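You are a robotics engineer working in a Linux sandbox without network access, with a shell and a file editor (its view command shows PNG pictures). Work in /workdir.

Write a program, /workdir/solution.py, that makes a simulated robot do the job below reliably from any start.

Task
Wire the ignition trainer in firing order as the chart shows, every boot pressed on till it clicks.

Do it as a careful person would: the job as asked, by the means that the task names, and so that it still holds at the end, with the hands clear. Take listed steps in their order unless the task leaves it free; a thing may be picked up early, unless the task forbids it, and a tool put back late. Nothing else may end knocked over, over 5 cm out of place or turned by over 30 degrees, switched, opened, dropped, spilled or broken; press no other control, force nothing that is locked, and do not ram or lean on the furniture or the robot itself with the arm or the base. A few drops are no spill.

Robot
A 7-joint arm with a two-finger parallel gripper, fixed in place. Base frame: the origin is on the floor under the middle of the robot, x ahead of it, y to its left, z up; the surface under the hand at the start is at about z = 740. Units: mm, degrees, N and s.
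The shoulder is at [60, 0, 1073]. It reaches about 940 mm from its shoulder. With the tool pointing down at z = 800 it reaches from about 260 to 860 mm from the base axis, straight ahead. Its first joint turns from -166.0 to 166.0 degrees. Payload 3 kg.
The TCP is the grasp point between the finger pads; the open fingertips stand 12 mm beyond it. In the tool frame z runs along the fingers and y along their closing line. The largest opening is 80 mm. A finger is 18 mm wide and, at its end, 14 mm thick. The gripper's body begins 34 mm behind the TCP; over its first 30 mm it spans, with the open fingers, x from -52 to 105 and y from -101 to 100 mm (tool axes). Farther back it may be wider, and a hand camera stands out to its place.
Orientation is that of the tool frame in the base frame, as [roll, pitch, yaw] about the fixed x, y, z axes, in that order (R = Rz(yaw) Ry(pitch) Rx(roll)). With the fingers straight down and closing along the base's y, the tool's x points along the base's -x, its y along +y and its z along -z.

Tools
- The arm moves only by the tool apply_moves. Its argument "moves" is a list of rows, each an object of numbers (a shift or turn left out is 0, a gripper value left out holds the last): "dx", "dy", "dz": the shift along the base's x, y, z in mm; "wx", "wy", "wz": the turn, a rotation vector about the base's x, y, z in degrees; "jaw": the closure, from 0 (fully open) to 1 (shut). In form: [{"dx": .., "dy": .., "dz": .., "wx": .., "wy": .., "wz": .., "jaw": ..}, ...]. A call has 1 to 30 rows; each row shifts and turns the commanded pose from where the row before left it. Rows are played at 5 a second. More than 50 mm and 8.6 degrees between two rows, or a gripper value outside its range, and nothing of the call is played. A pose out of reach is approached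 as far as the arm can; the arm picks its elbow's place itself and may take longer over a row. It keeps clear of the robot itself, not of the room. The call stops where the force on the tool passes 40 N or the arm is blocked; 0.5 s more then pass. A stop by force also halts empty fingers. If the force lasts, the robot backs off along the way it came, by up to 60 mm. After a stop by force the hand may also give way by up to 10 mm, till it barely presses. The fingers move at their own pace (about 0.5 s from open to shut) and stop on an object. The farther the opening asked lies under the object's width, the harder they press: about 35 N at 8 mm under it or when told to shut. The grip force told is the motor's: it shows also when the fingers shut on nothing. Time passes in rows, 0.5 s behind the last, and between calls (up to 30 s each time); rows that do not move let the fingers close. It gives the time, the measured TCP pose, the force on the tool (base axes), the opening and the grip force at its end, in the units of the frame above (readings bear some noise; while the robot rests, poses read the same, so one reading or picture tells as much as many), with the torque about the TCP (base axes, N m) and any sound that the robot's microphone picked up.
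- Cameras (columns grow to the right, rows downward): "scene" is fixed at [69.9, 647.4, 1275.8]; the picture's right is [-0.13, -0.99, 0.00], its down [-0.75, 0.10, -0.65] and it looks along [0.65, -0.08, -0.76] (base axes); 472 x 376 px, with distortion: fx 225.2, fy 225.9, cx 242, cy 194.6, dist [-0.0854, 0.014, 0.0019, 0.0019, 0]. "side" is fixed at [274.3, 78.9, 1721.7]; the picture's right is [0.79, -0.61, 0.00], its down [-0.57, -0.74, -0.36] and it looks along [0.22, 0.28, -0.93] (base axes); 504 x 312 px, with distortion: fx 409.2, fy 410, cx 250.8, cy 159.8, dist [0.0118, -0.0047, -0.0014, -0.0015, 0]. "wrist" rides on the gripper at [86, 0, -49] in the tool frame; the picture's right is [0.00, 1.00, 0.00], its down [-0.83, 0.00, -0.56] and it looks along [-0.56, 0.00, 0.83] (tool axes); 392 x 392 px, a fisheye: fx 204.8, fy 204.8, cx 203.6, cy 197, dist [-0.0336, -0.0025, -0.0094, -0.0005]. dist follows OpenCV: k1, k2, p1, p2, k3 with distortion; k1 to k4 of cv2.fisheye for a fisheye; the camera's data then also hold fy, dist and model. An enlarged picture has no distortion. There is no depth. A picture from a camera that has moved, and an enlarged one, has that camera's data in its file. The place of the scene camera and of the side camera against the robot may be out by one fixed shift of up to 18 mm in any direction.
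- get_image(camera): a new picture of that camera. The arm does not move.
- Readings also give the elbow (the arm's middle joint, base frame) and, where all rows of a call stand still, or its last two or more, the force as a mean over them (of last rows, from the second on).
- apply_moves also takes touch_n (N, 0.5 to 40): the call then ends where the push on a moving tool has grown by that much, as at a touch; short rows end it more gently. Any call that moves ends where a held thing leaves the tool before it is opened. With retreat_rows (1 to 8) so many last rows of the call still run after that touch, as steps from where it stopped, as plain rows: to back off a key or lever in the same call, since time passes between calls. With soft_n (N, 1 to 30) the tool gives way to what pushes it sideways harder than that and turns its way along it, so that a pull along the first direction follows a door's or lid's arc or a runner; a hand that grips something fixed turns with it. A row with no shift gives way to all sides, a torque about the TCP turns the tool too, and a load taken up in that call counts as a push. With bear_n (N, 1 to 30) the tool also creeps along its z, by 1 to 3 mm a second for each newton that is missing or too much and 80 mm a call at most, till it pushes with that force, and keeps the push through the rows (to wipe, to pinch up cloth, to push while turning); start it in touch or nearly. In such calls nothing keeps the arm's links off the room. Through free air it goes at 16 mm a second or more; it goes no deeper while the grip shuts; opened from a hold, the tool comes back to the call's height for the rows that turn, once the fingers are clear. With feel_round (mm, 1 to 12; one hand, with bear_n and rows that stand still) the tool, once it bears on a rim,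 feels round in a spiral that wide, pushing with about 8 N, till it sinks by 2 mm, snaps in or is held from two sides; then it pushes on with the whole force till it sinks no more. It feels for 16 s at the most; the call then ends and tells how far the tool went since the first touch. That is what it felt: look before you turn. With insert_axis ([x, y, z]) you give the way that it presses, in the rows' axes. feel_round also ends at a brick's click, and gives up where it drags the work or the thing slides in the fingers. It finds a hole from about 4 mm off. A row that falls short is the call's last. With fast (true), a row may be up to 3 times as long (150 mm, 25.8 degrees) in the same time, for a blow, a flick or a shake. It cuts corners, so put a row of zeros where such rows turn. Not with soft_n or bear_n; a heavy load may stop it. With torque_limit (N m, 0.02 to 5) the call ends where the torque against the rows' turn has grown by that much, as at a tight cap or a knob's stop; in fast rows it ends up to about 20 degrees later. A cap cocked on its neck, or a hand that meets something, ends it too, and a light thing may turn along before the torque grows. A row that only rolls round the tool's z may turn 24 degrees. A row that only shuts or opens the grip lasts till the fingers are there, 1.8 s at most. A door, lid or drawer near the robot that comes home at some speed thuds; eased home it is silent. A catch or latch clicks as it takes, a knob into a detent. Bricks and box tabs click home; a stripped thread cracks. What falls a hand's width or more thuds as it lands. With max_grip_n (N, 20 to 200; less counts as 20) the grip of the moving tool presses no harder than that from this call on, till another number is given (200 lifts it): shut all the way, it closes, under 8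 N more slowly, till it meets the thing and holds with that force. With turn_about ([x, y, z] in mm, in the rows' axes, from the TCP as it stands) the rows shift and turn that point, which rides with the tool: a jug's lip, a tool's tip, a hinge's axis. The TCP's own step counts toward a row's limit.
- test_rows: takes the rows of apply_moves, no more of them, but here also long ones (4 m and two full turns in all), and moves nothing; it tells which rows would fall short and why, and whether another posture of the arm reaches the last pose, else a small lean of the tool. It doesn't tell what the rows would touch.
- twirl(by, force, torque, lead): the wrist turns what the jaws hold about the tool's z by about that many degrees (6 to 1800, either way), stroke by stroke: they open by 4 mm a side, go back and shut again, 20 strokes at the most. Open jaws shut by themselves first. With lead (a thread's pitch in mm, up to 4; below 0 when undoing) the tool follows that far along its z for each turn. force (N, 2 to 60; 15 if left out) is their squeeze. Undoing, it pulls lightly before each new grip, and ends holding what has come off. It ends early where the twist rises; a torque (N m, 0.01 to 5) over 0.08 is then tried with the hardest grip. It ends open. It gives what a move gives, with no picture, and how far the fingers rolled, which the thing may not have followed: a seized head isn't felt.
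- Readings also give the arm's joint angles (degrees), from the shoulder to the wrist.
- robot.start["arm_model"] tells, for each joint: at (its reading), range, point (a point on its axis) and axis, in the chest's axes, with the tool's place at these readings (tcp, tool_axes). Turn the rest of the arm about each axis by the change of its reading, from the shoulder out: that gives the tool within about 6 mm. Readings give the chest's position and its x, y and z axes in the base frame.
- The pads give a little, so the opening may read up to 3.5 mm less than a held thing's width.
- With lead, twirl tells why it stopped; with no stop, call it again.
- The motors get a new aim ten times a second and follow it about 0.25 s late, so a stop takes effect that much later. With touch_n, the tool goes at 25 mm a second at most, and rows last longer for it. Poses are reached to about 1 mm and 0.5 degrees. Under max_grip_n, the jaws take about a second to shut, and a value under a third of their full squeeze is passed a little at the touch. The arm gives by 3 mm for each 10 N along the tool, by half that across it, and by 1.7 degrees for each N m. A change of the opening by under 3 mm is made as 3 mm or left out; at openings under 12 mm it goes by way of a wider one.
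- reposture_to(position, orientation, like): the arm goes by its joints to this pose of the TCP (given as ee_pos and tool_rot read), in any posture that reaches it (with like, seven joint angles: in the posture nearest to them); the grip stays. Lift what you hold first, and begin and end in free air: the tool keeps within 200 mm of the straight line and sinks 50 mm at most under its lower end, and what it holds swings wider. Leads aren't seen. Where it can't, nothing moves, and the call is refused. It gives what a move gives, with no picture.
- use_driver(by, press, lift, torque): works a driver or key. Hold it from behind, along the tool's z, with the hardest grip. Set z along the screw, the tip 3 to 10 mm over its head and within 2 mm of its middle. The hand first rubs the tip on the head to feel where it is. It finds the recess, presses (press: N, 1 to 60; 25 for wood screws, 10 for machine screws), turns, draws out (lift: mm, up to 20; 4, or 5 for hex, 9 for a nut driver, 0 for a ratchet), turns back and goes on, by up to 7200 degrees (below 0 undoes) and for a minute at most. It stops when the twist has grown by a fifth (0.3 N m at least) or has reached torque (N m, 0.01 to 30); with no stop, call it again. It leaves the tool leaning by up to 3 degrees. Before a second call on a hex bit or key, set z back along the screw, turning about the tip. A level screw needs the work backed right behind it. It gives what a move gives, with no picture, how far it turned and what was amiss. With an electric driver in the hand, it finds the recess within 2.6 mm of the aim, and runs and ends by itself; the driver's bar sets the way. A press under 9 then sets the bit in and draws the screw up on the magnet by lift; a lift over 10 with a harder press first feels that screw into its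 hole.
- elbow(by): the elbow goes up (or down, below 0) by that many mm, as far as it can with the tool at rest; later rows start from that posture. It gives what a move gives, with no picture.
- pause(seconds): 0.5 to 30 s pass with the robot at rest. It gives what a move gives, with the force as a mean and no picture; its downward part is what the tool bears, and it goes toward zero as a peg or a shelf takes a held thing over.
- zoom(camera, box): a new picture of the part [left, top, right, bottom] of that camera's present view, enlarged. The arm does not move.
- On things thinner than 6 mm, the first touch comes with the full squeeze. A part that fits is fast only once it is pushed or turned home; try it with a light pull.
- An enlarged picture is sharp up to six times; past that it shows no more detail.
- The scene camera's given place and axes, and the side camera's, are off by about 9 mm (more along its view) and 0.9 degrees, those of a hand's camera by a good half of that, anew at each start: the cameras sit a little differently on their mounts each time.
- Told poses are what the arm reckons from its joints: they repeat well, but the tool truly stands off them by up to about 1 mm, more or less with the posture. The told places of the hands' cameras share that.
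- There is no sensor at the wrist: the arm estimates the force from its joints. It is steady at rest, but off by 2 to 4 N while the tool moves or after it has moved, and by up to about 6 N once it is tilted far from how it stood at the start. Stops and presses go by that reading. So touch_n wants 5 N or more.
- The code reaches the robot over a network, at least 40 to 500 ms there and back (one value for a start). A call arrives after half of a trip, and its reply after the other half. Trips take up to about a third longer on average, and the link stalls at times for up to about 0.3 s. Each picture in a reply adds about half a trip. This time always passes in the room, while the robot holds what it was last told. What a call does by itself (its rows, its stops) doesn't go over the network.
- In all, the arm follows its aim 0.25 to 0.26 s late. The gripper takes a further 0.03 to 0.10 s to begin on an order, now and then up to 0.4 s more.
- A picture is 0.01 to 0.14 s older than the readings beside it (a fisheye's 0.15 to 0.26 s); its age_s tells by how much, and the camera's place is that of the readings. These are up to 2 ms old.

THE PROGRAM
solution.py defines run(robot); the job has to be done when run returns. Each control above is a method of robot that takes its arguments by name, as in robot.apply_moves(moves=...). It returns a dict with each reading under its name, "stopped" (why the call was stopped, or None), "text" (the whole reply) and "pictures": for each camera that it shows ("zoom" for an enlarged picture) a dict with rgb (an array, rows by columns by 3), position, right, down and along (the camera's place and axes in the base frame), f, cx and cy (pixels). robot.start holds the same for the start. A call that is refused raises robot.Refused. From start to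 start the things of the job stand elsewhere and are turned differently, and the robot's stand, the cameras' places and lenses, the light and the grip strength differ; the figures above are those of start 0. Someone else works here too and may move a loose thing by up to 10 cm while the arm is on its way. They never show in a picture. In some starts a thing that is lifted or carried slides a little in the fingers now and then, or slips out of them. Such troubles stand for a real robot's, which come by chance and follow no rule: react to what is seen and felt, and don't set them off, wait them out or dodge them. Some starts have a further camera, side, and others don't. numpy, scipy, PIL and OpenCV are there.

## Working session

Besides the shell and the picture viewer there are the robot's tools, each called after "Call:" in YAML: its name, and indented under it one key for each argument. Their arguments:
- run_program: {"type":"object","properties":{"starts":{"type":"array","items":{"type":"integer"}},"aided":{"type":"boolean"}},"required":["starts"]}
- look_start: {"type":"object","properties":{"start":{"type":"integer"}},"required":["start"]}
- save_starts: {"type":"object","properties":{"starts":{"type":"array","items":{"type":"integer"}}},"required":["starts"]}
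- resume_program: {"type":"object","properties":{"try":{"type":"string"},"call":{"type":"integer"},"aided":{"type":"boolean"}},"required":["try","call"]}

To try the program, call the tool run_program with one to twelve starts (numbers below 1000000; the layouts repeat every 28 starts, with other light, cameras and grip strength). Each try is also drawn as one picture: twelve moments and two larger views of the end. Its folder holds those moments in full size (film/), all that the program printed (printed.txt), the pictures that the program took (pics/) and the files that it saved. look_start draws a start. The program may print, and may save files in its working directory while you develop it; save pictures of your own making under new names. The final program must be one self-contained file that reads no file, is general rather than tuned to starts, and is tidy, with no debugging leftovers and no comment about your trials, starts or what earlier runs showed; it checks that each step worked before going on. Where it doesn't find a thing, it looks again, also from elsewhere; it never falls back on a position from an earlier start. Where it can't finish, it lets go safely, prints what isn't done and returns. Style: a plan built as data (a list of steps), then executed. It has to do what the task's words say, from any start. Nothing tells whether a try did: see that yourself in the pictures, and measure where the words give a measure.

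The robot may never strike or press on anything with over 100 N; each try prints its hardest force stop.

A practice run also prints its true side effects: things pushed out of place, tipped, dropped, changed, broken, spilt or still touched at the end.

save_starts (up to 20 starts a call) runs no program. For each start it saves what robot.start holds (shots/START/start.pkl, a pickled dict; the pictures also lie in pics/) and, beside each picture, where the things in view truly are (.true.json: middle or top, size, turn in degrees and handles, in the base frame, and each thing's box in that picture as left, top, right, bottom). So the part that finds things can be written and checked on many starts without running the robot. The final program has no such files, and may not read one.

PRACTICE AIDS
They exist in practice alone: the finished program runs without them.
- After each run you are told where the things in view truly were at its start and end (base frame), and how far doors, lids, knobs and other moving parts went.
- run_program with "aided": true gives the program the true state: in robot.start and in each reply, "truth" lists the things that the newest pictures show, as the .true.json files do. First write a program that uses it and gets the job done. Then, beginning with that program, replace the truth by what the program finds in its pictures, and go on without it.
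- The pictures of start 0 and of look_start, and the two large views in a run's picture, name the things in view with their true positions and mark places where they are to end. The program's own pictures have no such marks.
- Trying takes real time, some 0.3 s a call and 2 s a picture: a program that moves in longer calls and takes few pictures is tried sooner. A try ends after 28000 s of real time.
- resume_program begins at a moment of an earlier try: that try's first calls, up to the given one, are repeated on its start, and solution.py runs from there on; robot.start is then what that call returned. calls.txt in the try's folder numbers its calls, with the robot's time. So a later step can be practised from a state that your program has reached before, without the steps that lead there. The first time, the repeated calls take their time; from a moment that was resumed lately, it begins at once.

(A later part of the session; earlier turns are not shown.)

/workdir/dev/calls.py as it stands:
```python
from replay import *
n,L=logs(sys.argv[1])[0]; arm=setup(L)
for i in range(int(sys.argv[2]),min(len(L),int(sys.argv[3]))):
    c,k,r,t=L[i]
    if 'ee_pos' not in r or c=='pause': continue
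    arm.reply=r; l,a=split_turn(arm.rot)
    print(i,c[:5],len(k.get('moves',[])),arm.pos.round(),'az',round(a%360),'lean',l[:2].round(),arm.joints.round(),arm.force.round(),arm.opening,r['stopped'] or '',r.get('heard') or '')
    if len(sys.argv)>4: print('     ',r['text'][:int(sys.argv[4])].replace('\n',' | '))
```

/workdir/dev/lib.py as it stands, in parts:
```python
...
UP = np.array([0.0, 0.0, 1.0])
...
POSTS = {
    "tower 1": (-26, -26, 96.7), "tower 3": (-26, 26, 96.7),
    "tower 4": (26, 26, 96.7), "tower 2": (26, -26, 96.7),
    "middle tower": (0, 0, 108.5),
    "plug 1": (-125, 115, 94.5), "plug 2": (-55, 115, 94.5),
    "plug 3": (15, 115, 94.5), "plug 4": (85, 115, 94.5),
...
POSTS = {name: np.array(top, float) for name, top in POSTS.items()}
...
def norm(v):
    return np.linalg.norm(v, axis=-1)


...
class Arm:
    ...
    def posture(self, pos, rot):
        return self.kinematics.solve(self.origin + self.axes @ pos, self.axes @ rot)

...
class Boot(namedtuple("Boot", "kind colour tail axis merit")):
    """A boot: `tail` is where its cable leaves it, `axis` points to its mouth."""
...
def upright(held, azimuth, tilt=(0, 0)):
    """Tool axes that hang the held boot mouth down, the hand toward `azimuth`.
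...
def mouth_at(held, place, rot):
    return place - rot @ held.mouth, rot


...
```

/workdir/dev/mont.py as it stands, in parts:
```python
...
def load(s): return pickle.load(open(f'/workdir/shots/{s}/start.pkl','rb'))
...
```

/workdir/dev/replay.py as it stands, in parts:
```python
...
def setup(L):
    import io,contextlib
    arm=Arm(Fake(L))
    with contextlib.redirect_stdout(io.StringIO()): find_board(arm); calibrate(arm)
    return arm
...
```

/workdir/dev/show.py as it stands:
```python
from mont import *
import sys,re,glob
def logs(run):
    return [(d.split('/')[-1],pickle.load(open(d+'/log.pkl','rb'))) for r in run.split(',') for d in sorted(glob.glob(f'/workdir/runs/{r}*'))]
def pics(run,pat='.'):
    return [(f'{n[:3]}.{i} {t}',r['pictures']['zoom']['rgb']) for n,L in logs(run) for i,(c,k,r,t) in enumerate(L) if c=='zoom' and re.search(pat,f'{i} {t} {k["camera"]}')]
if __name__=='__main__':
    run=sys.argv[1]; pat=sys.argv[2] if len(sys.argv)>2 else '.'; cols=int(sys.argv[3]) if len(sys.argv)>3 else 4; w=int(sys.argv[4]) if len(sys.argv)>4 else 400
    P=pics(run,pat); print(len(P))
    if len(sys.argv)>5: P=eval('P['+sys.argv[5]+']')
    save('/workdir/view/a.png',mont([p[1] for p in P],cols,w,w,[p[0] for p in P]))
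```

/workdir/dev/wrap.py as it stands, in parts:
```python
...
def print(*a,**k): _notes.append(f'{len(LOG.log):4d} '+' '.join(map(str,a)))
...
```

Call:
run_program:
  starts: [1,2,3,5,7,10]

```text
start 1: the program ran to its end; ended at 877 s after 514 calls; force stops 0; side effects: none; picture: runs/035_start1/film.png
truly, at the start (base frame, mm): plug lead middle [115.0, 606.0, 745.0]; long boot middle [182.0, 510.0, 749.0], turned 59.0 degrees; short boot middle [222.0, 584.0, 751.0], turned -158.0 degrees; plug lead middle [584.0, 141.0, 745.0]; long boot middle [467.0, 150.0, 749.0], turned -139.0 degrees; short boot middle [511.0, 222.0, 751.0], turned 71.0 degrees; plug lead middle [273.0, 752.0, 745.0]; long boot middle [312.0, 642.0, 749.0], turned 43.0 degrees; short boot middle [370.0, 703.0, 751.0], turned -174.0 degrees; plug lead middle [738.0, 235.0, 745.0]; long boot middle [625.0, 265.0, 749.0], turned -149.0 degrees; short boot middle [681.0, 328.0, 751.0], turned 61.0 degrees; coil lead middle [284.0, 365.0, 802.0]; short boot middle [351.0, 228.0, 751.0], turned 43.0 degrees
truly, at the end (base frame, mm): plug lead middle [375.0, 441.0, 940.0]; long boot middle [386.0, 534.0, 839.0], turned 168.0 degrees; short boot middle [357.0, 367.0, 843.0], turned -179.0 degrees; plug lead middle [477.0, 376.0, 945.0]; long boot middle [535.0, 387.0, 839.0], turned -170.0 degrees; short boot middle [432.0, 366.0, 843.0], turned 122.0 degrees; plug lead middle [400.0, 406.0, 940.0]; long boot middle [436.0, 485.0, 839.0], turned 172.0 degrees; short boot middle [394.0, 330.0, 842.0], turned 172.0 degrees; plug lead middle [433.0, 418.0, 944.0]; long boot middle [485.0, 437.0, 839.0], turned -169.0 degrees; short boot middle [394.0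, 403.0, 842.0], turned 130.0 degrees; coil lead middle [331.0, 375.0, 915.0]; short boot middle [394.0, 366.0, 856.0], turned 156.0 degrees; chart middle [649.0, 609.0, 873.0], turned -32.0 degrees
cpu ; 35 ; last ; [' 453 STEP tower 4'] ;  515 !! left []

start 2: the program ran to its end; ended at 744 s after 514 calls; force stops 0; side effects: none; picture: runs/035_start2/film.png
truly, at the start (base frame, mm): plug lead middle [203.0, 648.0, 745.0]; long boot middle [246.0, 539.0, 749.0], turned 45.0 degrees; short boot middle [302.0, 602.0, 751.0], turned -172.0 degrees; plug lead middle [650.0, 104.0, 745.0]; long boot middle [536.0, 132.0, 749.0], turned -147.0 degrees; short boot middle [591.0, 196.0, 751.0], turned 62.0 degrees; plug lead middle [306.0, 732.0, 745.0]; long boot middle [371.0, 634.0, 749.0], turned 57.0 degrees; short boot middle [413.0, 707.0, 751.0], turned -160.0 degrees; plug lead middle [848.0, 261.0, 745.0]; long boot middle [733.0, 282.0, 749.0], turned -144.0 degrees; short boot middle [783.0, 349.0, 751.0], turned 65.0 degrees; coil lead middle [331.0, 388.0, 805.0]; short boot middle [391.0, 272.0, 751.0], turned 48.0 degrees
truly, at the end (base frame, mm): plug lead middle [447.0, 445.0, 942.0]; long boot middle [457.0, 534.0, 840.0], turned 178.0 degrees; short boot middle [428.0, 367.0, 844.0], turned -178.0 degrees; plug lead middle [545.0, 378.0, 945.0]; long boot middle [605.0, 387.0, 841.0], turned -167.0 degrees; short boot middle [502.0, 366.0, 842.0], turned 120.0 degrees; plug lead middle [474.0, 407.0, 941.0]; long boot middle [507.0, 485.0, 839.0], turned 161.0 degrees; short boot middle [464.0, 330.0, 843.0], turned 167.0 degrees; plug lead middle [501.0, 426.0, 946.0]; long boot middle [555.0, 437.0, 841.0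], turned -170.0 degrees; short boot middle [465.0, 404.0, 844.0], turned 134.0 degrees; coil lead middle [403.0, 377.0, 919.0]; short boot middle [465.0, 366.0, 856.0], turned 154.0 degrees; chart middle [642.0, 703.0, 873.0], turned -53.0 degrees
cpu ; 36 ; last ; [' 452 STEP tower 4'] ;  515 !! left []

start 3: the program ran to its end; ended at 855 s after 515 calls; force stops 0; side effects: none; picture: runs/035_start3/film.png
truly, at the start (base frame, mm): plug lead middle [172.0, 575.0, 745.0]; long boot middle [233.0, 475.0, 749.0], turned 55.0 degrees; short boot middle [277.0, 546.0, 751.0], turned -162.0 degrees; plug lead middle [656.0, 112.0, 745.0]; long boot middle [545.0, 149.0, 749.0], turned -153.0 degrees; short boot middle [605.0, 209.0, 751.0], turned 57.0 degrees; plug lead middle [290.0, 704.0, 745.0]; long boot middle [350.0, 603.0, 749.0], turned 54.0 degrees; short boot middle [396.0, 674.0, 751.0], turned -163.0 degrees; plug lead middle [795.0, 183.0, 745.0]; long boot middle [698.0, 249.0, 749.0], turned -168.0 degrees; short boot middle [772.0, 290.0, 751.0], turned 41.0 degrees; coil lead middle [344.0, 391.0, 805.0]; short boot middle [418.0, 283.0, 751.0], turned 42.0 degrees
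truly, at the end (base frame, mm): plug lead middle [449.0, 443.0, 942.0]; long boot middle [457.0, 534.0, 841.0], turned 167.0 degrees; short boot middle [428.0, 367.0, 842.0], turned 171.0 degrees; plug lead middle [529.0, 399.0, 931.0]; long boot middle [556.0, 437.0, 839.0], turned -171.0 degrees; short boot middle [465.0, 403.0, 842.0], turned 135.0 degrees; plug lead middle [504.0, 411.0, 926.0]; long boot middle [506.0, 486.0, 839.0], turned 163.0 degrees; short boot middle [464.0, 330.0, 843.0], turned 168.0 degrees; plug lead middle [545.0, 377.0, 945.0]; long boot middle [605.0, 387.0, 840.0], turned -168.0 degrees; short boot middle [503.0, 366.0, 843.0], turned 109.0 degrees; coil lead middle [401.0, 378.0, 920.0]; short boot middle [466.0, 366.0, 855.0], turned 157.0 degrees; chart middle [748.0, 618.0, 873.0], turned -27.0 degrees
cpu ; 33 ; last ; [' 454 STEP tower 4'] ;  516 !! left []

start 5: the program ran to its end; ended at 832 s after 518 calls; force stops 0; side effects: none; picture: runs/035_start5/film.png
truly, at the start (base frame, mm): plug lead middle [-19.0, 612.0, 745.0]; long boot middle [56.0, 522.0, 749.0], turned 63.0 degrees; short boot middle [90.0, 599.0, 751.0], turned -154.0 degrees; plug lead middle [479.0, 107.0, 745.0]; long boot middle [388.0, 180.0, 749.0], turned -173.0 degrees; short boot middle [464.0, 215.0, 751.0], turned 37.0 degrees; plug lead middle [184.0, 770.0, 745.0]; long boot middle [169.0, 653.0, 749.0], turned 16.0 degrees; short boot middle [249.0, 682.0, 751.0], turned 159.0 degrees; plug lead middle [608.0, 226.0, 745.0]; long boot middle [515.0, 297.0, 749.0], turned -171.0 degrees; short boot middle [590.0, 334.0, 751.0], turned 39.0 degrees; coil lead middle [167.0, 422.0, 805.0]; short boot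 middle [236.0, 307.0, 751.0], turned 41.0 degrees
truly, at the end (base frame, mm): plug lead middle [270.0, 479.0, 941.0]; long boot middle [280.0, 570.0, 839.0], turned 159.0 degrees; short boot middle [251.0, 402.0, 843.0], turned 172.0 degrees; plug lead middle [371.0, 413.0, 945.0]; long boot middle [428.0, 422.0, 839.0], turned -170.0 degrees; short boot middle [326.0, 401.0, 844.0], turned 121.0 degrees; plug lead middle [295.0, 444.0, 941.0]; long boot middle [330.0, 520.0, 839.0], turned 170.0 degrees; short boot middle [288.0, 366.0, 844.0], turned 172.0 degrees; plug lead middle [328.0, 456.0, 945.0]; long boot middle [379.0, 472.0, 839.0], turned -168.0 degrees; short boot middle [289.0, 438.0, 844.0], turned 131.0 degrees; coil lead middle [227.0, 417.0, 923.0]; short boot middle [288.0, 402.0, 854.0], turned 161.0 degrees; chart middle [575.0, 616.0, 873.0], turned -29.0 degrees
cpu ; 34 ; last ; [' 457 STEP tower 4'] ;  519 !! left []

start 7: the program ran to its end; ended at 889 s after 513 calls; force stops 0; side effects: none; picture: runs/035_start7/film.png
truly, at the start (base frame, mm): plug lead middle [156.0, 590.0, 748.0]; long boot middle [141.0, 475.0, 749.0], turned -167.0 degrees; short boot middle [220.0, 502.0, 751.0], turned 33.0 degrees; plug lead middle [505.0, 0.0, 745.0]; long boot middle [451.0, 104.0, 749.0], turned 153.0 degrees; short boot middle [536.0, 105.0, 751.0], turned 13.0 degrees; plug lead middle [226.0, 651.0, 747.0]; long boot middle [306.0, 569.0, 751.0], turned 45.0 degrees; short boot middle [332.0, 634.0, 751.0], turned 62.0 degrees; plug lead middle [748.0, 147.0, 745.0]; long boot middle [636.0, 181.0, 749.0], turned -151.0 degrees; short boot middle [694.0, 242.0, 751.0], turned 59.0 degrees; coil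 lead middle [293.0, 297.0, 802.0]; short boot middle [376.0, 172.0, 751.0], turned 50.0 degrees; chart middle [679.0, 479.0, 873.0], turned -36.0 degrees
truly, at the end (base frame, mm): plug lead middle [375.0, 375.0, 941.0]; long boot middle [386.0, 464.0, 839.0], turned 161.0 degrees; short boot middle [357.0, 296.0, 842.0], turned 171.0 degrees; plug lead middle [474.0, 307.0, 945.0]; long boot middle [534.0, 317.0, 840.0], turned -169.0 degrees; short boot middle [431.0, 296.0, 842.0], turned 115.0 degrees; plug lead middle [396.0, 339.0, 940.0]; long boot middle [436.0, 415.0, 840.0], turned -161.0 degrees; short boot middle [394.0, 259.0, 843.0], turned 163.0 degrees; plug lead middle [451.0, 331.0, 938.0]; long boot middle [485.0, 366.0, 839.0], turned -167.0 degrees; short boot middle [395.0, 333.0, 843.0], turned 137.0 degrees; coil lead middle [328.0, 307.0, 916.0]; short boot middle [393.0, 296.0, 855.0], turned 149.0 degrees; chart middle [679.0, 479.0, 873.0], turned -36.0 degrees
cpu ; 37 ; last ; [' 452 STEP tower 4'] ;  514 !! left []

start 10: the program ran to its end; ended at 169 s after 96 calls; force stops 0; side effects: none; picture: runs/035_start10/film.png
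truly, at the start (base frame, mm): plug lead middle [155.0, 568.0, 745.0]; long boot middle [216.0, 468.0, 749.0], turned 55.0 degrees; short boot middle [261.0, 540.0, 751.0], turned -162.0 degrees; plug lead middle [681.0, 164.0, 745.0]; long boot middle [564.0, 158.0, 749.0], turned -131.0 degrees; short boot middle [598.0, 235.0, 751.0], turned 79.0 degrees; plug lead middle [295.0, 764.0, 745.0]; long boot middle [333.0, 653.0, 749.0], turned 42.0 degrees; short boot middle [392.0, 713.0, 751.0], turned -175.0 degrees; plug lead middle [781.0, 244.0, 745.0]; long boot middle [664.0, 250.0, 749.0], turned -137.0 degrees; short boot middle [706.0, 323.0, 751.0], turned 73.0 degrees; coil lead middle [388.0, 413.0, 803.0]; short boot middle [462.0, 289.0, 751.0], turned 58.0 degrees
truly, at the end (base frame, mm): plug lead middle [79.0, 595.0, 745.0]; long boot middle [184.0, 626.0, 750.0], turned 74.0 degrees; short boot middle [183.0, 582.0, 752.0], turned 47.0 degrees; plug lead middle [681.0, 164.0, 745.0]; long boot middle [564.0, 158.0, 749.0], turned -131.0 degrees; short boot middle [598.0, 235.0, 751.0], turned 79.0 degrees; plug lead middle [295.0, 764.0, 745.0]; long boot middle [334.0, 654.0, 749.0], turned 42.0 degrees; short boot middle [392.0, 713.0, 751.0], turned 52.0 degrees; plug lead middle [781.0, 244.0, 745.0]; long boot middle [664.0, 250.0, 749.0], turned -137.0 degrees; short boot middle [706.0, 323.0, 751.0], turned 73.0 degrees; coil lead middle [388.0, 413.0, 803.0]; short boot middle [462.0, 289.0, 751.0], turned 58.0 degrees; chart middle [635.0, 693.0, 873.0], turned -46.0 degrees
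cpu ; 7 ; last ; ['  29 STEP plug 1'] ;   81   missed ;   85 setback: the arm did not get there (out of reach) ;   89 setback: the arm did not get there (out of reach) ;   93 setback: the arm did not get there (out of reach) ;   97 setback: the arm did not get there (out of reach) ;   97 !! left ['plug 1', 'tower 1', 'plug 2', 'tower 2', 'plug 3', 'tower 3', 'middle tower', 'plug 4', 'tower 4']
```

```bash
cd /workdir; sed -n '1,200p' runs/035_start10/notes.txt | cut -c1-170; cd dev; python calls.py 035_start10 48 97
```

```text
   8 board [550. 380.   6.] 494.6176334027565 392.17330869582526 315.1857295972338 0.44577930591724535
  26 calibrated 28 0.5516555222275357 [-1.16 -3.8  -9.92 -0.62 -0.46 -0.37] [500.6 400.9 740.4] -44.87953460679124
  29 chart [-109.  206.    0.] 0.7232504555334648
  29 STEP plug 1
  31   reposture [ 53.  18.  33.  96. -11.  69.  91.] [82. 15. -0. 97. -0. 68. 84.]
  43   seen short [-267.  -72.    9.] [0.99 0.13 0.08] 0.71
  43   seen long [-248. -154.    7.] [0.99 0.15 0.02] 0.7
  43   seen long [-296.   59.    7.] [ 1.   -0.09  0.02] 0.69
  43   seen short [-298.  143.    9.] [ 0.98 -0.14  0.1 ] 0.69
  43   cable [[-279.0, -159.0, 7.0], [-295.0, -161.0, 6.0], [-311.0, -163.0, 5.0], [-326.0, -165.0, 4.0], [-342.0, -167.0, 3.0]]
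  43   grasp [-295. -161.   16.] side [0. 0. 1.] y [ 0.14 -0.99  0.  ] 16.0 45 24 (11, 16, 43, 11, 95) 16
  48   close [-248.1 -152.7    9.5] [0.99 0.14 0.01] 0.61
  50   pinched 5.2 [-0.4  0.2  1.2] [0.5 1.2 1.2]
  51   azimuth 395
  59   held [ 6.1 -0.4 17.8] [0.83 0.01 0.55] 0.67 [-121.3  117.7  244.4] 14
  62   held [ 6.9 -0.5 16.9] [ 0.8  -0.03  0.6 ] 0.7 [-128.6  114.9  115.4] 16
  65   held [ 6.6 -0.6 17.9] [ 0.82 -0.03  0.57] 0.69 [-124.3  114.8  102.7] 15
  67     9.9 [ 0.4  0.1 -0.1] 5.2 
  68     12.6 [ 1.   0.4 -1.3] 5.2 
  69     14.7 [1.4 1.7 1.4] 5.2 
  70     15.5 [1.4 0.4 6. ] 5.2 
  71     17.8 [-0.2 -0.   8.4] 5.2 
  72     18.8 [ 1.  -0.3 11.2] 5.2 
  73     20.2 [ 1.8 -0.7 15. ] 5.2 
  74     20.4 [ 0.9 -0.1 20.3] 4.9 
  75     21.7 [ 2.2 -1.2 23.1] 4.9 
  76     22.1 [ 2.4 -0.6 24.9] 4.9 
  77     22.4 [ 3.3 -0.1 27.1] 4.9 
  78     23.0 [ 3.5  0.3 28.4] 4.9 
  79     23.1 [ 4.7 -0.5 29.3] 4.9 
  80     23.8 [ 4.3 -0.6 33. ] 4.9 
  81   missed
  83 trouble: the arm did not get there (out of reach)
  85 setback: the arm did not get there (out of reach)
  89 setback: the arm did not get there (out of reach)
  93 setback: the arm did not get there (out of reach)
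  97 setback: the arm did not get there (out of reach)
  97 !! left ['plug 1', 'tower 1', 'plug 2', 'tower 2', 'plug 3', 'tower 3', 'middle tower', 'plug 4', 'tower 4']
48 apply 12 [-295. -161.   17.] az 8 lean [  6. -45.] [ 85.  40.   3. 112. -42.  65. -24.] [1. 1. 1.] 23.9  
49 apply 1 [-295. -161.   17.] az 8 lean [  6. -45.] [ 85.  40.   3. 112. -42.  65. -24.] [1. 1. 1.] 5.2  
51 apply 6 [-294. -162.  117.] az 8 lean [  6. -45.] [ 84.  28.   5. 116. -40.  72. -30.] [ 0.  2. -1.] 5.2  
52 apply 12 [-295.  -60.  320.] az 8 lean [  6. -45.] [ 82.  22.   2.  93. -38.  92. -50.] [-1.  0. -1.] 5.2  
53 apply 14 [-295.   19.  400.] az 37 lean [-16.  29.] [  49.   26.   14.   76.   27.   86. -114.] [2. 0. 0.] 5.2  
54 apply 2 [-295.   21.  400.] az 41 lean [-15.  40.] [  44.   24.   16.   83.   37.   81. -125.] [-0. -0.  1.] 5.2  
55 apply 10 [-124.   95.  400.] az 40 lean [-21.  45.] [  34.   48.   13.   44.   37.  109. -125.] [0. 2. 0.] 5.2  
56 apply 5 [-111.  106.  319.] az 40 lean [-20.  46.] [  33.   50.   12.   52.   35.  102. -131.] [2. 0. 0.] 5.2  
59 apply 14 [-103.  111.  187.] az 42 lean [-28.  54.] [  33.   76.   16.   28.   37.  111. -133.] [-1. -0.  0.] 5.2  
62 apply 2 [-99. 110. 175.] az 42 lean [-28.  54.] [  32.   76.   18.   29.   34.  109. -134.] [1. 1. 1.] 5.2  
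65 apply 2 [-99. 109. 169.] az 42 lean [-28.  55.] [  30.   78.   23.   29.   29.  109. -133.] [1. 2. 0.] 5.2  
66 apply 14 [-102.  110.  157.] az 42 lean [-28.  54.] [  29.   81.   30.   26.   22.  108. -132.] [ 0.  0. -0.] 5.2  
67 apply 4 [-102.  109.  154.] az 42 lean [-28.  54.] [  29.   81.   31.   26.   22.  108. -132.] [ 1.  0. -1.] 5.2  
68 apply 4 [-102.  109.  152.] az 42 lean [-28.  54.] [  29.   81.   31.   26.   22.  108. -132.] [1. 2. 1.] 5.2  
69 apply 4 [-101.  109.  151.] az 42 lean [-28.  55.] [  28.   80.   32.   28.   21.  107. -132.] [1. 0. 6.] 5.2  
70 apply 4 [-101.  109.  149.] az 42 lean [-28.  55.] [  27.   81.   37.   29.   16.  106. -132.] [-0. -0.  8.] 5.2  
71 apply 4 [-101.  109.  148.] az 42 lean [-28.  55.] [  28.   84.   38.   24.   16.  109. -131.] [ 1. -0. 11.] 5.2  
72 apply 4 [-100.  109.  146.] az 42 lean [-28.  55.] [  26.   82.   42.   29.   11.  106. -131.] [ 2. -1. 15.] 5.2  
73 apply 4 [-100.  109.  146.] az 42 lean [-28.  55.] [  26.   84.   42.   27.   11.  107. -131.] [ 1. -0. 20.] 4.9  
74 apply 4 [-100.  109.  144.] az 42 lean [-28.  55.] [  27.   85.   43.   24.   11.  108. -131.] [ 2. -1. 23.] 4.9  
75 apply 4 [-100.  109.  144.] az 42 lean [-28.  55.] [  27.   84.   42.   26.   11.  107. -131.] [ 2. -1. 25.] 4.9  
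76 apply 4 [-100.  109.  144.] az 42 lean [-28.  55.] [  27.   85.   43.   25.   11.  107. -131.] [ 3. -0. 27.] 4.9  
77 apply 4 [-99. 109. 143.] az 42 lean [-28.  55.] [  26.   84.   43.   27.   11.  107. -131.] [ 3.  0. 28.] 4.9  
78 apply 4 [-99. 109. 143.] az 42 lean [-28.  55.] [  26.   84.   43.   27.   11.  107. -131.] [ 5. -0. 29.] 4.9  
79 apply 4 [-99. 109. 142.] az 42 lean [-28.  55.] [  27.   84.   41.   26.   13.  107. -132.] [ 4. -1. 33.] 4.9  
80 apply 2 [-101.  108.  149.] az 42 lean [-28.  54.] [  27.   78.   33.   33.   20.  105. -133.] [-1.  1.  9.] 4.9  
82 apply 6 [-90.  97. 196.] az 42 lean [-28.  54.] [  22.   68.   33.   48.   21.  102. -133.] [ 0.  1. -2.] 4.9  
84 apply 30 [-283.    9.  402.] az 41 lean [-15.  40.] [  22.   25.   43.   88.   27.   77. -120.] [ 1. -1.  2.] 4.9  
85 apply 1 [-283.    9.  403.] az 41 lean [-15.  40.] [  22.   25.   43.   88.   27.   77. -120.] [1. 0. 1.] 17.9  thud, thud
86 apply 27 [-209.   22.  478.] az 41 lean [-15.  40.] [  18.   26.   42.   75.   26.   91. -119.] [2. 0. 1.] 17.9  
87 apply 1 [-209.   22.  478.] az 41 lean [-15.  40.] [  18.   26.   42.   75.   26.   91. -119.] [2. 0. 1.] 80.1  
88 apply 30 [-110.    7.  350.] az 212 lean [ 1. -1.] [ 37.  10.  17. 104.  -5.  66.  68.] [ 2. -0.  2.] 80.1  
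89 apply 1 [-109.    7.  350.] az 212 lean [ 1. -1.] [ 37.  10.  17. 104.  -5.  66.  68.] [0. 1. 1.] 80.1  
90 apply 26 [-102.   -4.  451.] az 212 lean [ 1. -1.] [36.  6. 17. 94. -3. 80. 67.] [ 1.  3. -0.] 80.1  
91 apply 1 [-102.   -4.  451.] az 212 lean [ 1. -1.] [36.  6. 17. 94. -3. 80. 67.] [ 1.  3. -0.] 80.1  
92 apply 3 [-104.    6.  342.] az 199 lean [ 2. -4.] [ 38.   9.  17. 106.  -8.  64.  83.] [-0.  0.  2.] 80.1  
93 apply 1 [-104.    6.  342.] az 200 lean [ 2. -5.] [ 38.   9.  17. 106.  -8.  64.  83.] [ 0. -0.  2.] 80.1  
94 apply 26 [-102.   -6.  443.] az 199 lean [ 2. -4.] [37.  5. 17. 96. -6. 78. 81.] [-0. -0.  0.] 80.1  
95 apply 1 [-102.   -6.  443.] az 199 lean [ 2. -4.] [37.  5. 17. 96. -6. 78. 81.] [-0. -0.  0.] 80.1  
96 apply 3 [-104.    6.  342.] az 200 lean [ 2. -4.] [ 37.   9.  17. 106.  -8.  64.  83.] [-1.  2.  3.] 80.1  
```

View /workdir/runs/035_start10/film.png

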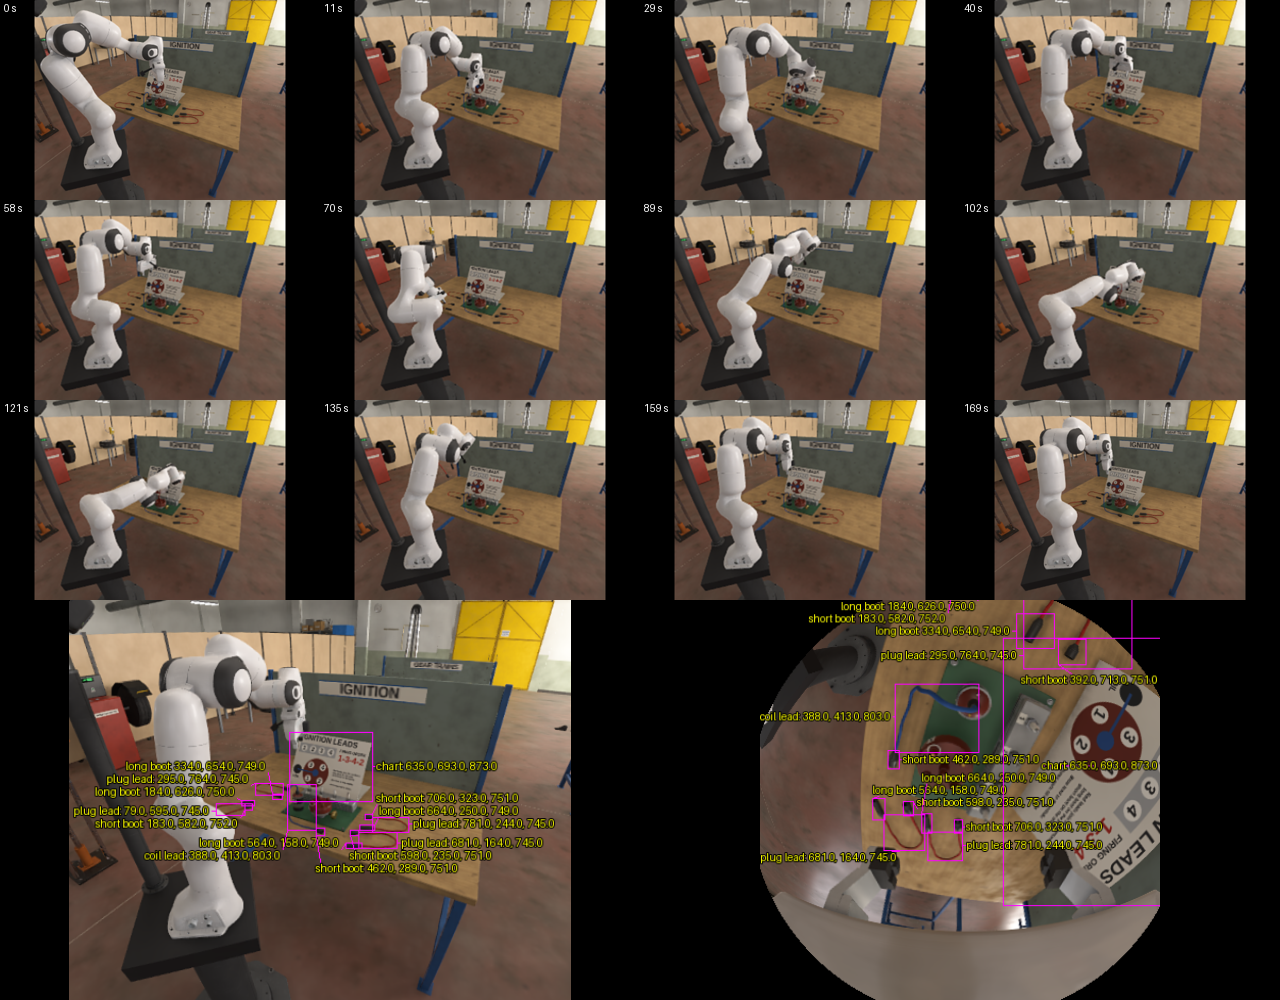

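```bash
cd /workdir/dev; cat > t24.py <<'E'
from replay import *
n,L=logs(sys.argv[1])[0]; arm=setup(L)
cmd=None
for i in range(int(sys.argv[2]),int(sys.argv[3])):
    c,k,r,t=L[i]
    if 'ee_pos' not in r: continue
    if cmd is None or c=='reposture_to': cmd=np.array(r['ee_pos'],float); continue
    if c!='apply_moves': continue
    for m in k['moves']: cmd=cmd+[m.get('dx',0),m.get('dy',0),m.get('dz',0)]
    print(i,len(k['moves']),((np.array(r['ee_pos'])-cmd)@arm.axes).round(1),r['stopped'],[ (a,r[a]) for a in r if a not in ('t','ee_pos','tool_rot','ft_force','wrist_torque','grip_width','grasp_force','joint angles','elbow','chest position','chest axes','stopped','text','pictures','mean force')])
E
python t24.py 035_start10 49 97; python - <<'E'
import pickle
L=pickle.load(open('/workdir/runs/035_start10/log.pkl','rb'))
for i in (70,79,80,82,84,88): print(i,L[i][2]['text'][:420].replace('\n',' | '))
E
cat replay.py
```

```text
51 6 [ 0.7 -0.6  0.1] None [("joints allow a turn about the tool's z of", [160.0, -180.0])]
52 12 [ 0.8 -0.1 -0.3] None [("joints allow a turn about the tool's z of", [170.0, -160.0])]
53 14 [ 1.1 -1.  -0.7] None [("joints allow a turn about the tool's z of", [240.0, -100.0])]
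54 2 [ 1.3 -0.4 -0.8] None [("joints allow a turn about the tool's z of", [250.0, -90.0])]
55 10 [ 0.7 -0.9 -0.7] None [("joints allow a turn about the tool's z of", [240.0, -90.0])]
56 5 [ 1.3 -0.1 -0.7] None [("joints allow a turn about the tool's z of", [250.0, -80.0])]
59 14 [ 0.4 -1.1 -0.1] None [("joints allow a turn about the tool's z of", [250.0, -80.0])]
62 2 [ 0.5 -2.1 -0.7] None [("joints allow a turn about the tool's z of", [250.0, -80.0])]
65 2 [ 1.2 -2.5 -0.9] None [("joints allow a turn about the tool's z of", [250.0, -80.0])]
66 14 [ 12.3 -11.6   0.3] None [('out of reach, approached as far as the arm can', 'row 7 (row 7: the arm is stretched; short by 4.0 mm and 0.0 degrees)'), ("joints allow a turn about the tool's z of", [250.0, -80.0])]
67 4 [ 12.1 -12.    0.6] None [("joints allow a turn about the tool's z of", [250.0, -80.0])]
68 4 [ 12.3 -12.2   1.5] None [("joints allow a turn about the tool's z of", [250.0, -80.0])]
69 4 [ 12.4 -12.6   3.6] None [("joints allow a turn about the tool's z of", [250.0, -80.0])]
70 4 [ 12.7 -12.5   4.3] None [("joints allow a turn about the tool's z of", [250.0, -80.0])]
71 4 [ 13.2 -12.6   6.3] None [("joints allow a turn about the tool's z of", [250.0, -80.0])]
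72 4 [ 13.4 -12.6   7.8] None [("joints allow a turn about the tool's z of", [10.0, -60.0])]
73 4 [ 13.6 -12.3  10.5] None [("joints allow a turn about the tool's z of", [0.0, 0.0])]
74 4 [ 13.9 -11.9  12.2] None [("joints allow a turn about the tool's z of", [0.0, 0.0])]
75 4 [ 14.3 -12.2  13.2] None [("joints allow a turn about the tool's z of", [0.0, 0.0])]
76 4 [ 13.9 -12.3  14.4] None [("joints allow a turn about the tool's z of", [0.0, 0.0])]
77 4 [ 14.6 -12.7  15.2] None [("joints allow a turn about the tool's z of", [0.0, 0.0])]
78 4 [ 14.5 -12.7  16.6] None [("joints allow a turn about the tool's z of", [250.0, -80.0])]
79 4 [ 14.9 -12.7  17.4] None [("joints allow a turn about the tool's z of", [250.0, -80.0])]
80 2 [ 12.5 -13.3   6. ] None [("joints allow a turn about the tool's z of", [250.0, -80.0])]
82 6 [ 12.1 -13.6   0.9] None [("joints allow a turn about the tool's z of", [260.0, -80.0])]
84 30 [ 13.  -13.6   1.5] None [("joints allow a turn about the tool's z of", [240.0, -130.0])]
85 1 [ 13.  -13.5   1.7] None [("joints allow a turn about the tool's z of", [240.0, -130.0]), ('heard', 'thud, thud')]
86 27 [ 12.  -12.9   0.9] None [("joints allow a turn about the tool's z of", [240.0, -130.0])]
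87 1 [ 11.9 -13.    0.8] None [("joints allow a turn about the tool's z of", [240.0, -130.0])]
88 30 [ 11.7 -12.1   0.6] None [("joints allow a turn about the tool's z of", [50.0, -280.0])]
89 1 [ 11.8 -12.3   0.2] None [("joints allow a turn about the tool's z of", [50.0, -280.0])]
90 26 [ 10.9 -12.5   0.3] None [("joints allow a turn about the tool's z of", [50.0, -270.0])]
91 1 [ 10.9 -12.5   0.1] None [("joints allow a turn about the tool's z of", [50.0, -270.0])]
92 3 [ 10.7 -12.1   1.1] None [("joints allow a turn about the tool's z of", [30.0, -290.0])]
93 1 [ 10.8 -12.1   0.6] None [("joints allow a turn about the tool's z of", [30.0, -290.0])]
94 26 [ 10.9 -11.7   0.4] None [("joints allow a turn about the tool's z of", [30.0, -290.0])]
95 1 [ 11.  -11.8   0.5] None [("joints allow a turn about the tool's z of", [30.0, -290.0])]
96 3 [ 10.2 -12.    0.8] None [("joints allow a turn about the tool's z of", [30.0, -290.0])]
70 t: 110.6 | ee_pos: [505.7, 549.3, 889.0] | tool_rot: [-155.2, 58.4, 11.0] | ft_force: [-0.8, 0.2, 8.7] | mean force: [-0.14, 0.13, 8.38] | wrist_torque: [0.03, 0.03, 0.26] | grip_width: 5.2 | grasp_force: 44.4 | joint angles: [27.0, 81.3, 36.8, 28.8, 16.3, 106.4, -131.6] | elbow: [325.1, 190.3, 1055.0] | joints allow a turn about the tool's z of: [250.0, -80.0] | chest position: [-0.2, -0.1, 1073.2] | chest axes: [[1.0, 0.0, 0.0001], [0.0, 
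79 t: 124.5 | ee_pos: [507.1, 547.6, 882.6] | tool_rot: [-153.3, 58.4, 12.4] | ft_force: [2.8, -3.2, 33.0] | mean force: [2.63, -3.42, 33.03] | wrist_torque: [-0.05, 0.28, -0.02] | grip_width: 4.9 | grasp_force: 44.0 | joint angles: [26.8, 83.9, 40.8, 26.1, 12.8, 106.9, -131.5] | elbow: [322.1, 192.9, 1043.9] | joints allow a turn about the tool's z of: [250.0, -80.0] | chest position: [-0.4, -0.6, 1073.0] | chest axes: [[1.0, 0.0, 0.0005], [0
80 t: 125.7 | ee_pos: [505.0, 548.9, 889.5] | tool_rot: [-155.6, 58.2, 10.5] | ft_force: [0.3, 1.3, 8.9] | wrist_torque: [-0.26, -0.09, 0.13] | grip_width: 4.9 | grasp_force: 44.1 | joint angles: [26.8, 78.4, 32.7, 33.3, 20.0, 104.7, -132.9] | elbow: [329.1, 186.0, 1069.1] | joints allow a turn about the tool's z of: [250.0, -80.0] | chest position: [-0.1, -0.1, 1073.0] | chest axes: [[1.0, -0.0001, 0.0002], [0.0001, 1.0, 0.0001], [-0.0002, 
82 t: 127.9 | ee_pos: [504.9, 533.3, 936.8] | tool_rot: [-156.2, 58.2, 10.1] | ft_force: [0.5, 0.3, -1.6] | wrist_torque: [-0.03, 0.18, -0.12] | grip_width: 4.9 | grasp_force: 43.7 | joint angles: [21.7, 67.8, 33.4, 47.5, 21.3, 102.1, -133.1] | elbow: [339.0, 160.1, 1128.9] | joints allow a turn about the tool's z of: [260.0, -80.0] | chest position: [0.0, 0.1, 1073.0] | chest axes: [[1.0, 0.0, 0.0], [0.0, 1.0, 0.0], [0.0, 0.0, 1.0]]
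84 t: 134.9 | ee_pos: [306.0, 607.1, 1142.9] | tool_rot: [-162.2, 39.4, 2.1] | ft_force: [0.0, -1.7, 2.2] | wrist_torque: [-0.09, -0.01, -0.11] | grip_width: 4.9 | grasp_force: 43.7 | joint angles: [22.5, 24.9, 42.6, 87.7, 26.7, 77.2, -120.0] | elbow: [212.0, 123.1, 1333.8] | joints allow a turn about the tool's z of: [240.0, -130.0] | chest position: [0.0, 0.1, 1073.0] | chest axes: [[1.0, 0.0, 0.0], [0.0, 1.0, 0.0], [0.0, 0.0, 1.0]]
88 t: 150.3 | ee_pos: [428.2, 483.4, 1090.5] | tool_rot: [-179.9, 1.6, 167.3] | ft_force: [0.9, -1.4, 2.2] | wrist_torque: [0.14, 0.17, 0.15] | grip_width: 80.1 | grasp_force: 0.1 | joint angles: [37.2, 9.7, 17.1, 103.8, -4.7, 66.5, 68.5] | elbow: [150.1, 97.9, 1371.0] | joints allow a turn about the tool's z of: [50.0, -280.0] | chest position: [0.0, 0.1, 1073.0] | chest axes: [[1.0, 0.0, 0.0], [0.0, 1.0, 0.0], [0.0, 0.0, 1.0]]
from show import *
import lib; from lib import *
np.set_printoptions(suppress=True,linewidth=200,precision=2)
class Fake:
    """replays a log, call by call"""
    class Refused(Exception): pass
    def __init__(s,L): s.L=L; s.i=0; s.start=L[0][2]
    def _next(s):
        j=s.i+1
        while s.L[j][0]!='zoom': j+=1
        return j
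    def zoom(s,**k): s.i=s._next(); return s.L[s.i][2]
    def pause(s,**k):
        j=s._next()
        while 'ee_pos' not in s.L[j][2]: j-=1
        return s.L[j][2]
Arm.follow=lambda *a,**k:None
def views(L,arm,pat='.'):
    out=[]; last=L[0][2]
    for i,(c,k,r,t) in enumerate(L):
        if 'ee_pos' in r: last=r
        if c=='zoom' and k['camera']=='wrist' and re.search(pat,f'{i} {t}'):
            arm.reply=last; v=arm.as_view(r['pictures']['zoom']); v.i=i; v.hand=(arm.pos,arm.rot,arm.opening); out.append(v)
    return out
def setup(L):
    import io,contextlib
    arm=Arm(Fake(L))
    with contextlib.redirect_stdout(io.StringIO()): find_board(arm); calibrate(arm)
    return arm
def u8(im): return np.clip(im,0,255).astype(np.uint8)
def draw(v,boots,k=1):
    im=cv2.resize(u8(v.rgb*1.3),None,fx=k,fy=k,interpolation=cv2.INTER_CUBIC)
    for b in boots:
        P,_=outline(b.kind,b.tail[None],b.axis[None],v.at)
        for p in v.project(P[0]): cv2.circle(im,tuple((((p+.5)*k-.5)*16).astype(int)),16,(0,255,0) if b.kind=='short' else (0,255,255),-1,shift=4)
    return im
def tr(n):
    import json
    return [t for t in json.load(open(f'/workdir/shots/{int(n.split("start")[1])%28}/pics/000_scene.true.json'))['things'] if 'boot' in t['name']]
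```

```bash
cd /workdir/dev; cat > t25.py <<'E'
import pickle,glob,numpy as np,re
np.set_printoptions(suppress=True,linewidth=200,precision=1)
for d in sorted(glob.glob('/workdir/runs/*/log.pkl')):
    L=pickle.load(open(d,'rb')); last=L[0][2]
    for i,e in enumerate(L):
        c,k,r=e[:3]
        if 'ee_pos' not in r: continue
        ks=[a for a in r if 'reach' in a or 'short' in a]
        if ks and c=='apply_moves':
            P=np.array(last['ee_pos'])+np.cumsum([[m.get(a,0) for a in ('dx','dy','dz')] for m in k['moves']],0)
            print(d[14:26],i,len(P),ks[0][:14],r[ks[0]][:150],'nearest row',np.linalg.norm(P-r['ee_pos'],axis=1).argmin()+1,np.linalg.norm(P-r['ee_pos'],axis=1).min().round(1),np.round(r['joint angles']))
        last=r
print(L[0][2]['arm_model']['range'])
E
python t25.py | tail -30; cat t18.py
```

```text
# plan view of all layouts
from replay import *
import json
caps=np.load('caps.npy'); R=turn(UP*-45); ims=[]
for s in range(28):
    T={}; o=np.r_[caps[s],740.]
    for f in glob.glob(f'/workdir/shots/{s}/pics/*.true.json'):
        for t in json.load(open(f))['things']: T[(t['name'],tuple(t['centre']))]=t
    P=lambda p:(np.array(p)-o)@R
    im=np.full((260,400,3),255,np.uint8); q=lambda p:(int(200+p[0]*.42),int(150-p[1]*.42))
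    cv2.rectangle(im,q((-180,145)),q((140,-55)),(0,160,0),1); cv2.circle(im,q((0,0)),21,(160,0,0),1)
    for t in T.values():
        if 'lead' in t['name']: cv2.polylines(im,[np.array([q(P(c)) for c in t['corners']])],True,(0,0,255) if 'coil' in t['name'] else (255,0,0),1)
        else: cv2.circle(im,q(P(t['centre'])),5,(0,0,0),-1 if 'long' in t['name'] else 1)
    cv2.putText(im,str(s),(5,20),0,.6,(0,0,0),1); cv2.putText(im,str(P([0,0,740])[:2].round()),(130,250),0,.5,(0,0,0),1)
    ims.append(im)
save('/workdir/view/a.png',np.vstack([np.hstack(ims[i:i+4]) for i in range(0,28,4)]))Traceback (most recent call last):
  File "/workdir/dev/t25.py", line 4, in <module>
    L=pickle.load(open(d,'rb')); last=L[0][2]
                                      ~~~~^^^
IndexError: tuple index out of range
```

```bash
cd /workdir/dev; sed -i "s/L=pickle.load(open(d,'rb')); last=L\[0\]\[2\]/L=pickle.load(open(d,'rb'))\n    if len(L[0])<3: continue\n    last=L[0][2]/" t25.py; python t25.py | tail -30; python -c "
import numpy as np; c=np.load('caps.npy'); print([(i,c[i].round().tolist(),round(np.hypot(*c[i]))) for i in range(28)])"
```

```text
015_start0/l 32 7 out of reach,  row 5 (row 5: the arm is stretched; short by 36.0 mm and 0.0 degrees) nearest row 4 1.5 [ 57.  54.  20.  34.  -6. 116.  26.]
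032_start0/l 255 30 out of reach,  row 27 (row 27: joint 1 at its end (1 is at the shoulder); short by 17.0 mm and 1.0 degrees) nearest row 26 2.9 [ 164.  -66.  -94.   50.  -25.  120. -124.]
032_start0/l 256 10 out of reach,  row 1 (row 1: joint 1 at its end (1 is at the shoulder); short by 10.0 mm and 0.0 degrees) nearest row 1 9.9 [ 164.  -67.  -94.   51.  -24.  120. -122.]
032_start0/l 258 30 out of reach,  row 4 (row 4: joint 1 at its end (1 is at the shoulder); short by 20.0 mm and 1.0 degrees) nearest row 3 1.4 [ 164.  -69.  -94.   58.  -24.  113. -119.]
032_start0/l 278 23 out of reach,  row 19 (row 19: joint 1 at its end (1 is at the shoulder); short by 11.0 mm and 6.0 degrees) nearest row 18 2.1 [164. -42. -90. 106. -43.  77. 100.]
035_start10/ 66 14 out of reach,  row 7 (row 7: the arm is stretched; short by 4.0 mm and 0.0 degrees) nearest row 6 1.4 [  29.   81.   30.   26.   22.  108. -132.]
[[-164.0, 164.0], [-99.0, 99.0], [-164.0, 164.0], [6.0, 174.0], [-164.0, 164.0], [-33.0, 179.0], [-209.0, 119.0]]
[(0, [456.0, 371.0], 587), (1, [381.0, 359.0], 524), (2, [475.0, 357.0], 594), (3, [463.0, 365.0], 589), (4, [397.0, 356.0], 533), (5, [285.0, 393.0], 485), (6, [386.0, 366.0], 532), (7, [393.0, 290.0], 488), (8, [467.0, 231.0], 521), (9, [456.0, 281.0], 535), (10, [511.0, 393.0], 645), (11, [516.0, 328.0], 611), (12, [539.0, 291.0], 613), (13, [494.0, 332.0], 596), (14, [431.0, 335.0], 546), (15, [492.0, 259.0], 556), (16, [380.0, 362.0], 525), (17, [492.0, 342.0], 599), (18, [475.0, 276.0], 549), (19, [501.0, 280.0], 574), (20, [433.0, 270.0], 510), (21, [576.0, 269.0], 635), (22, [403.0, 285.0], 494), (23, [476.0, 369.0], 602), (24, [482.0, 377.0], 612), (25, [467.0, 376.0], 600), (26, [506.0, 339.0], 609), (27, [450.0, 322.0], 553)]
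```

```bash
cd /workdir/dev; cat > t25.py <<'E'
import pickle,glob,numpy as np,re
np.set_printoptions(suppress=True,linewidth=200,precision=1)
for d in sorted(glob.glob('/workdir/runs/*/log.pkl')):
    L=pickle.load(open(d,'rb'))
    if len(L[0])<3: continue
    last=L[0][2]; pend=None
    for i,e in enumerate(L):
        c,k,r=e[:3]
        if 'ee_pos' not in r: continue
        ks=[a for a in r if 'reach' in a or 'short' in a]
        if c=='apply_moves':
            S=np.cumsum([[m.get(a,0) for a in ('dx','dy','dz')] for m in k['moves']],0); P=np.array(last['ee_pos'])+S
            if ks:
                n=int(re.search(r'row (\d+)',r[ks[0]])[1]); pend=(i,n,P,np.array(r['ee_pos']))
            elif pend and abs(S).max()>0:
                j,n,Q,at=pend; cmd=r['ee_pos']-S[-1]
                print(d[14:26],j,i,'row',n,'cmd-row n',cmd-Q[n-1],'cmd-row n-1',cmd-Q[n-2],'cmd-measured',cmd-at,r['stopped']); pend=None
        last=r
E
python t25.py
```

```text
032_start0/l 258 259 row 4 cmd-row n [  8.4 -16.    9.9] cmd-row n-1 [ 1.5 -0.8  1. ] cmd-measured [0.4 0.1 0.8] None
035_start10/ 66 67 row 7 cmd-row n [-1.  -3.2  0.1] cmd-row n-1 [-1.4 -1.  -0.2] cmd-measured [-0.4 -0.1  0.3] None
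```

```bash
cd /workdir/dev; cat > t26.py <<'E'
from replay import *
for n,L in logs('034,035'):
    J=np.array([r['joint angles'] for c,k,r,t in L if 'joint angles' in r]); idx=[i for i,e in enumerate(L) if 'joint angles' in e[2]]
    snaps=[(round(r['joint angles'][3])) for c,k,r,t in L if 'snap' in str(r.get('heard'))]
    print(n,'j4 at snaps',snaps,'min',J.min(0).round(),'max',J.max(0).round(),idx[J[:,3].argmin()])
n,L=logs('035_start10')[0]; arm=setup(L)
held=Boot('long','red',np.array([6.6,-.6,17.9]),np.array([.82,0,.57]),1)
for post in ('plug 1','plug 2','plug 3','plug 4'):
  for az in range(395,350,-10):
    rot=upright(held,az,(12,4)); top=POSTS[post]; p,_=mouth_at(held,top-25*UP,rot); q=p+(rot@held.axis)*60*[1,1,0]
    print(post,az,[arm.posture(x,rot)[0][3].round() for x in (p+145*UP,p,q,q-12*UP)])
E
python t26.py
```

```text
034_start0 j4 at snaps [64, 102, 58, 105, 63, 116, 101, 49, 122] min [  -1.  -59.  -31.   28. -105.   39. -174.] max [ 90.  73.  42. 165.  68. 127.  92.] 458
035_start1 j4 at snaps [83, 118, 81, 122, 88, 128, 118, 83, 132] min [ -13.  -64.  -33.   44. -103.   38. -177.] max [101.  73.  68. 166.  75. 114.  97.] 150
035_start10 j4 at snaps [] min [  -5.  -21.   -5.   24.  -42.   40. -134.] max [ 86.  85.  43. 138.  51. 111.  91.] 71
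035_start2 j4 at snaps [64, 103, 55, 103, 61, 116, 106, 48, 121] min [  -7.  -60.  -40.   35.  -84.   39. -173.] max [ 93.  81.  47. 165.  70. 125.  94.] 255
035_start3 j4 at snaps [63, 106, 55, 106, 65, 118, 101, 51, 121] min [  -4.  -60.  -36.   36.  -93.   43. -170.] max [ 91.  68.  49. 165.  64. 126.  94.] 187
035_start5 j4 at snaps [97, 131, 92, 134, 105, 137, 130, 101, 143] min [  -6.  -66.  -57.   40.  -68.   21. -177.] max [110.  78.  74. 167.  88. 111. 110.] 154
035_start7 j4 at snaps [96, 127, 92, 128, 98, 134, 123, 90, 139] min [ -22.  -68.  -48.   66. -126.   29. -187.] max [ 97.  61.  64. 171.  66. 118. 100.] 257
plug 1 395 [np.float64(30.0), np.float64(28.0), np.float64(31.0), np.float64(28.0)]
plug 1 385 [np.float64(60.0), np.float64(61.0), np.float64(56.0), np.float64(55.0)]
plug 1 375 [np.float64(75.0), np.float64(75.0), np.float64(72.0), np.float64(71.0)]
plug 1 365 [np.float64(87.0), np.float64(86.0), np.float64(83.0), np.float64(83.0)]
plug 1 355 [np.float64(96.0), np.float64(95.0), np.float64(92.0), np.float64(91.0)]
plug 2 395 [np.float64(27.0), np.float64(36.0), np.float64(23.0), np.float64(24.0)]
plug 2 385 [np.float64(51.0), np.float64(52.0), np.float64(47.0), np.float64(46.0)]
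plug 2 375 [np.float64(70.0), np.float64(70.0), np.float64(66.0), np.float64(66.0)]
plug 2 365 [np.float64(83.0), np.float64(83.0), np.float64(79.0), np.float64(79.0)]
plug 2 355 [np.float64(93.0), np.float64(92.0), np.float64(89.0), np.float64(88.0)]
plug 3 395 [np.float64(24.0), np.float64(24.0), np.float64(23.0), np.float64(24.0)]
plug 3 385 [np.float64(30.0), np.float64(29.0), np.float64(28.0), np.float64(32.0)]
plug 3 375 [np.float64(60.0), np.float64(61.0), np.float64(56.0), np.float64(56.0)]
plug 3 365 [np.float64(75.0), np.float64(76.0), np.float64(72.0), np.float64(72.0)]
plug 3 355 [np.float64(87.0), np.float64(87.0), np.float64(83.0), np.float64(83.0)]
plug 4 395 [np.float64(24.0), np.float64(21.0), np.float64(21.0), np.float64(21.0)]
plug 4 385 [np.float64(25.0), np.float64(25.0), np.float64(24.0), np.float64(24.0)]
plug 4 375 [np.float64(40.0), np.float64(42.0), np.float64(32.0), np.float64(30.0)]
plug 4 365 [np.float64(64.0), np.float64(65.0), np.float64(61.0), np.float64(60.0)]
plug 4 355 [np.float64(79.0), np.float64(78.0), np.float64(75.0), np.float64(74.0)]
```

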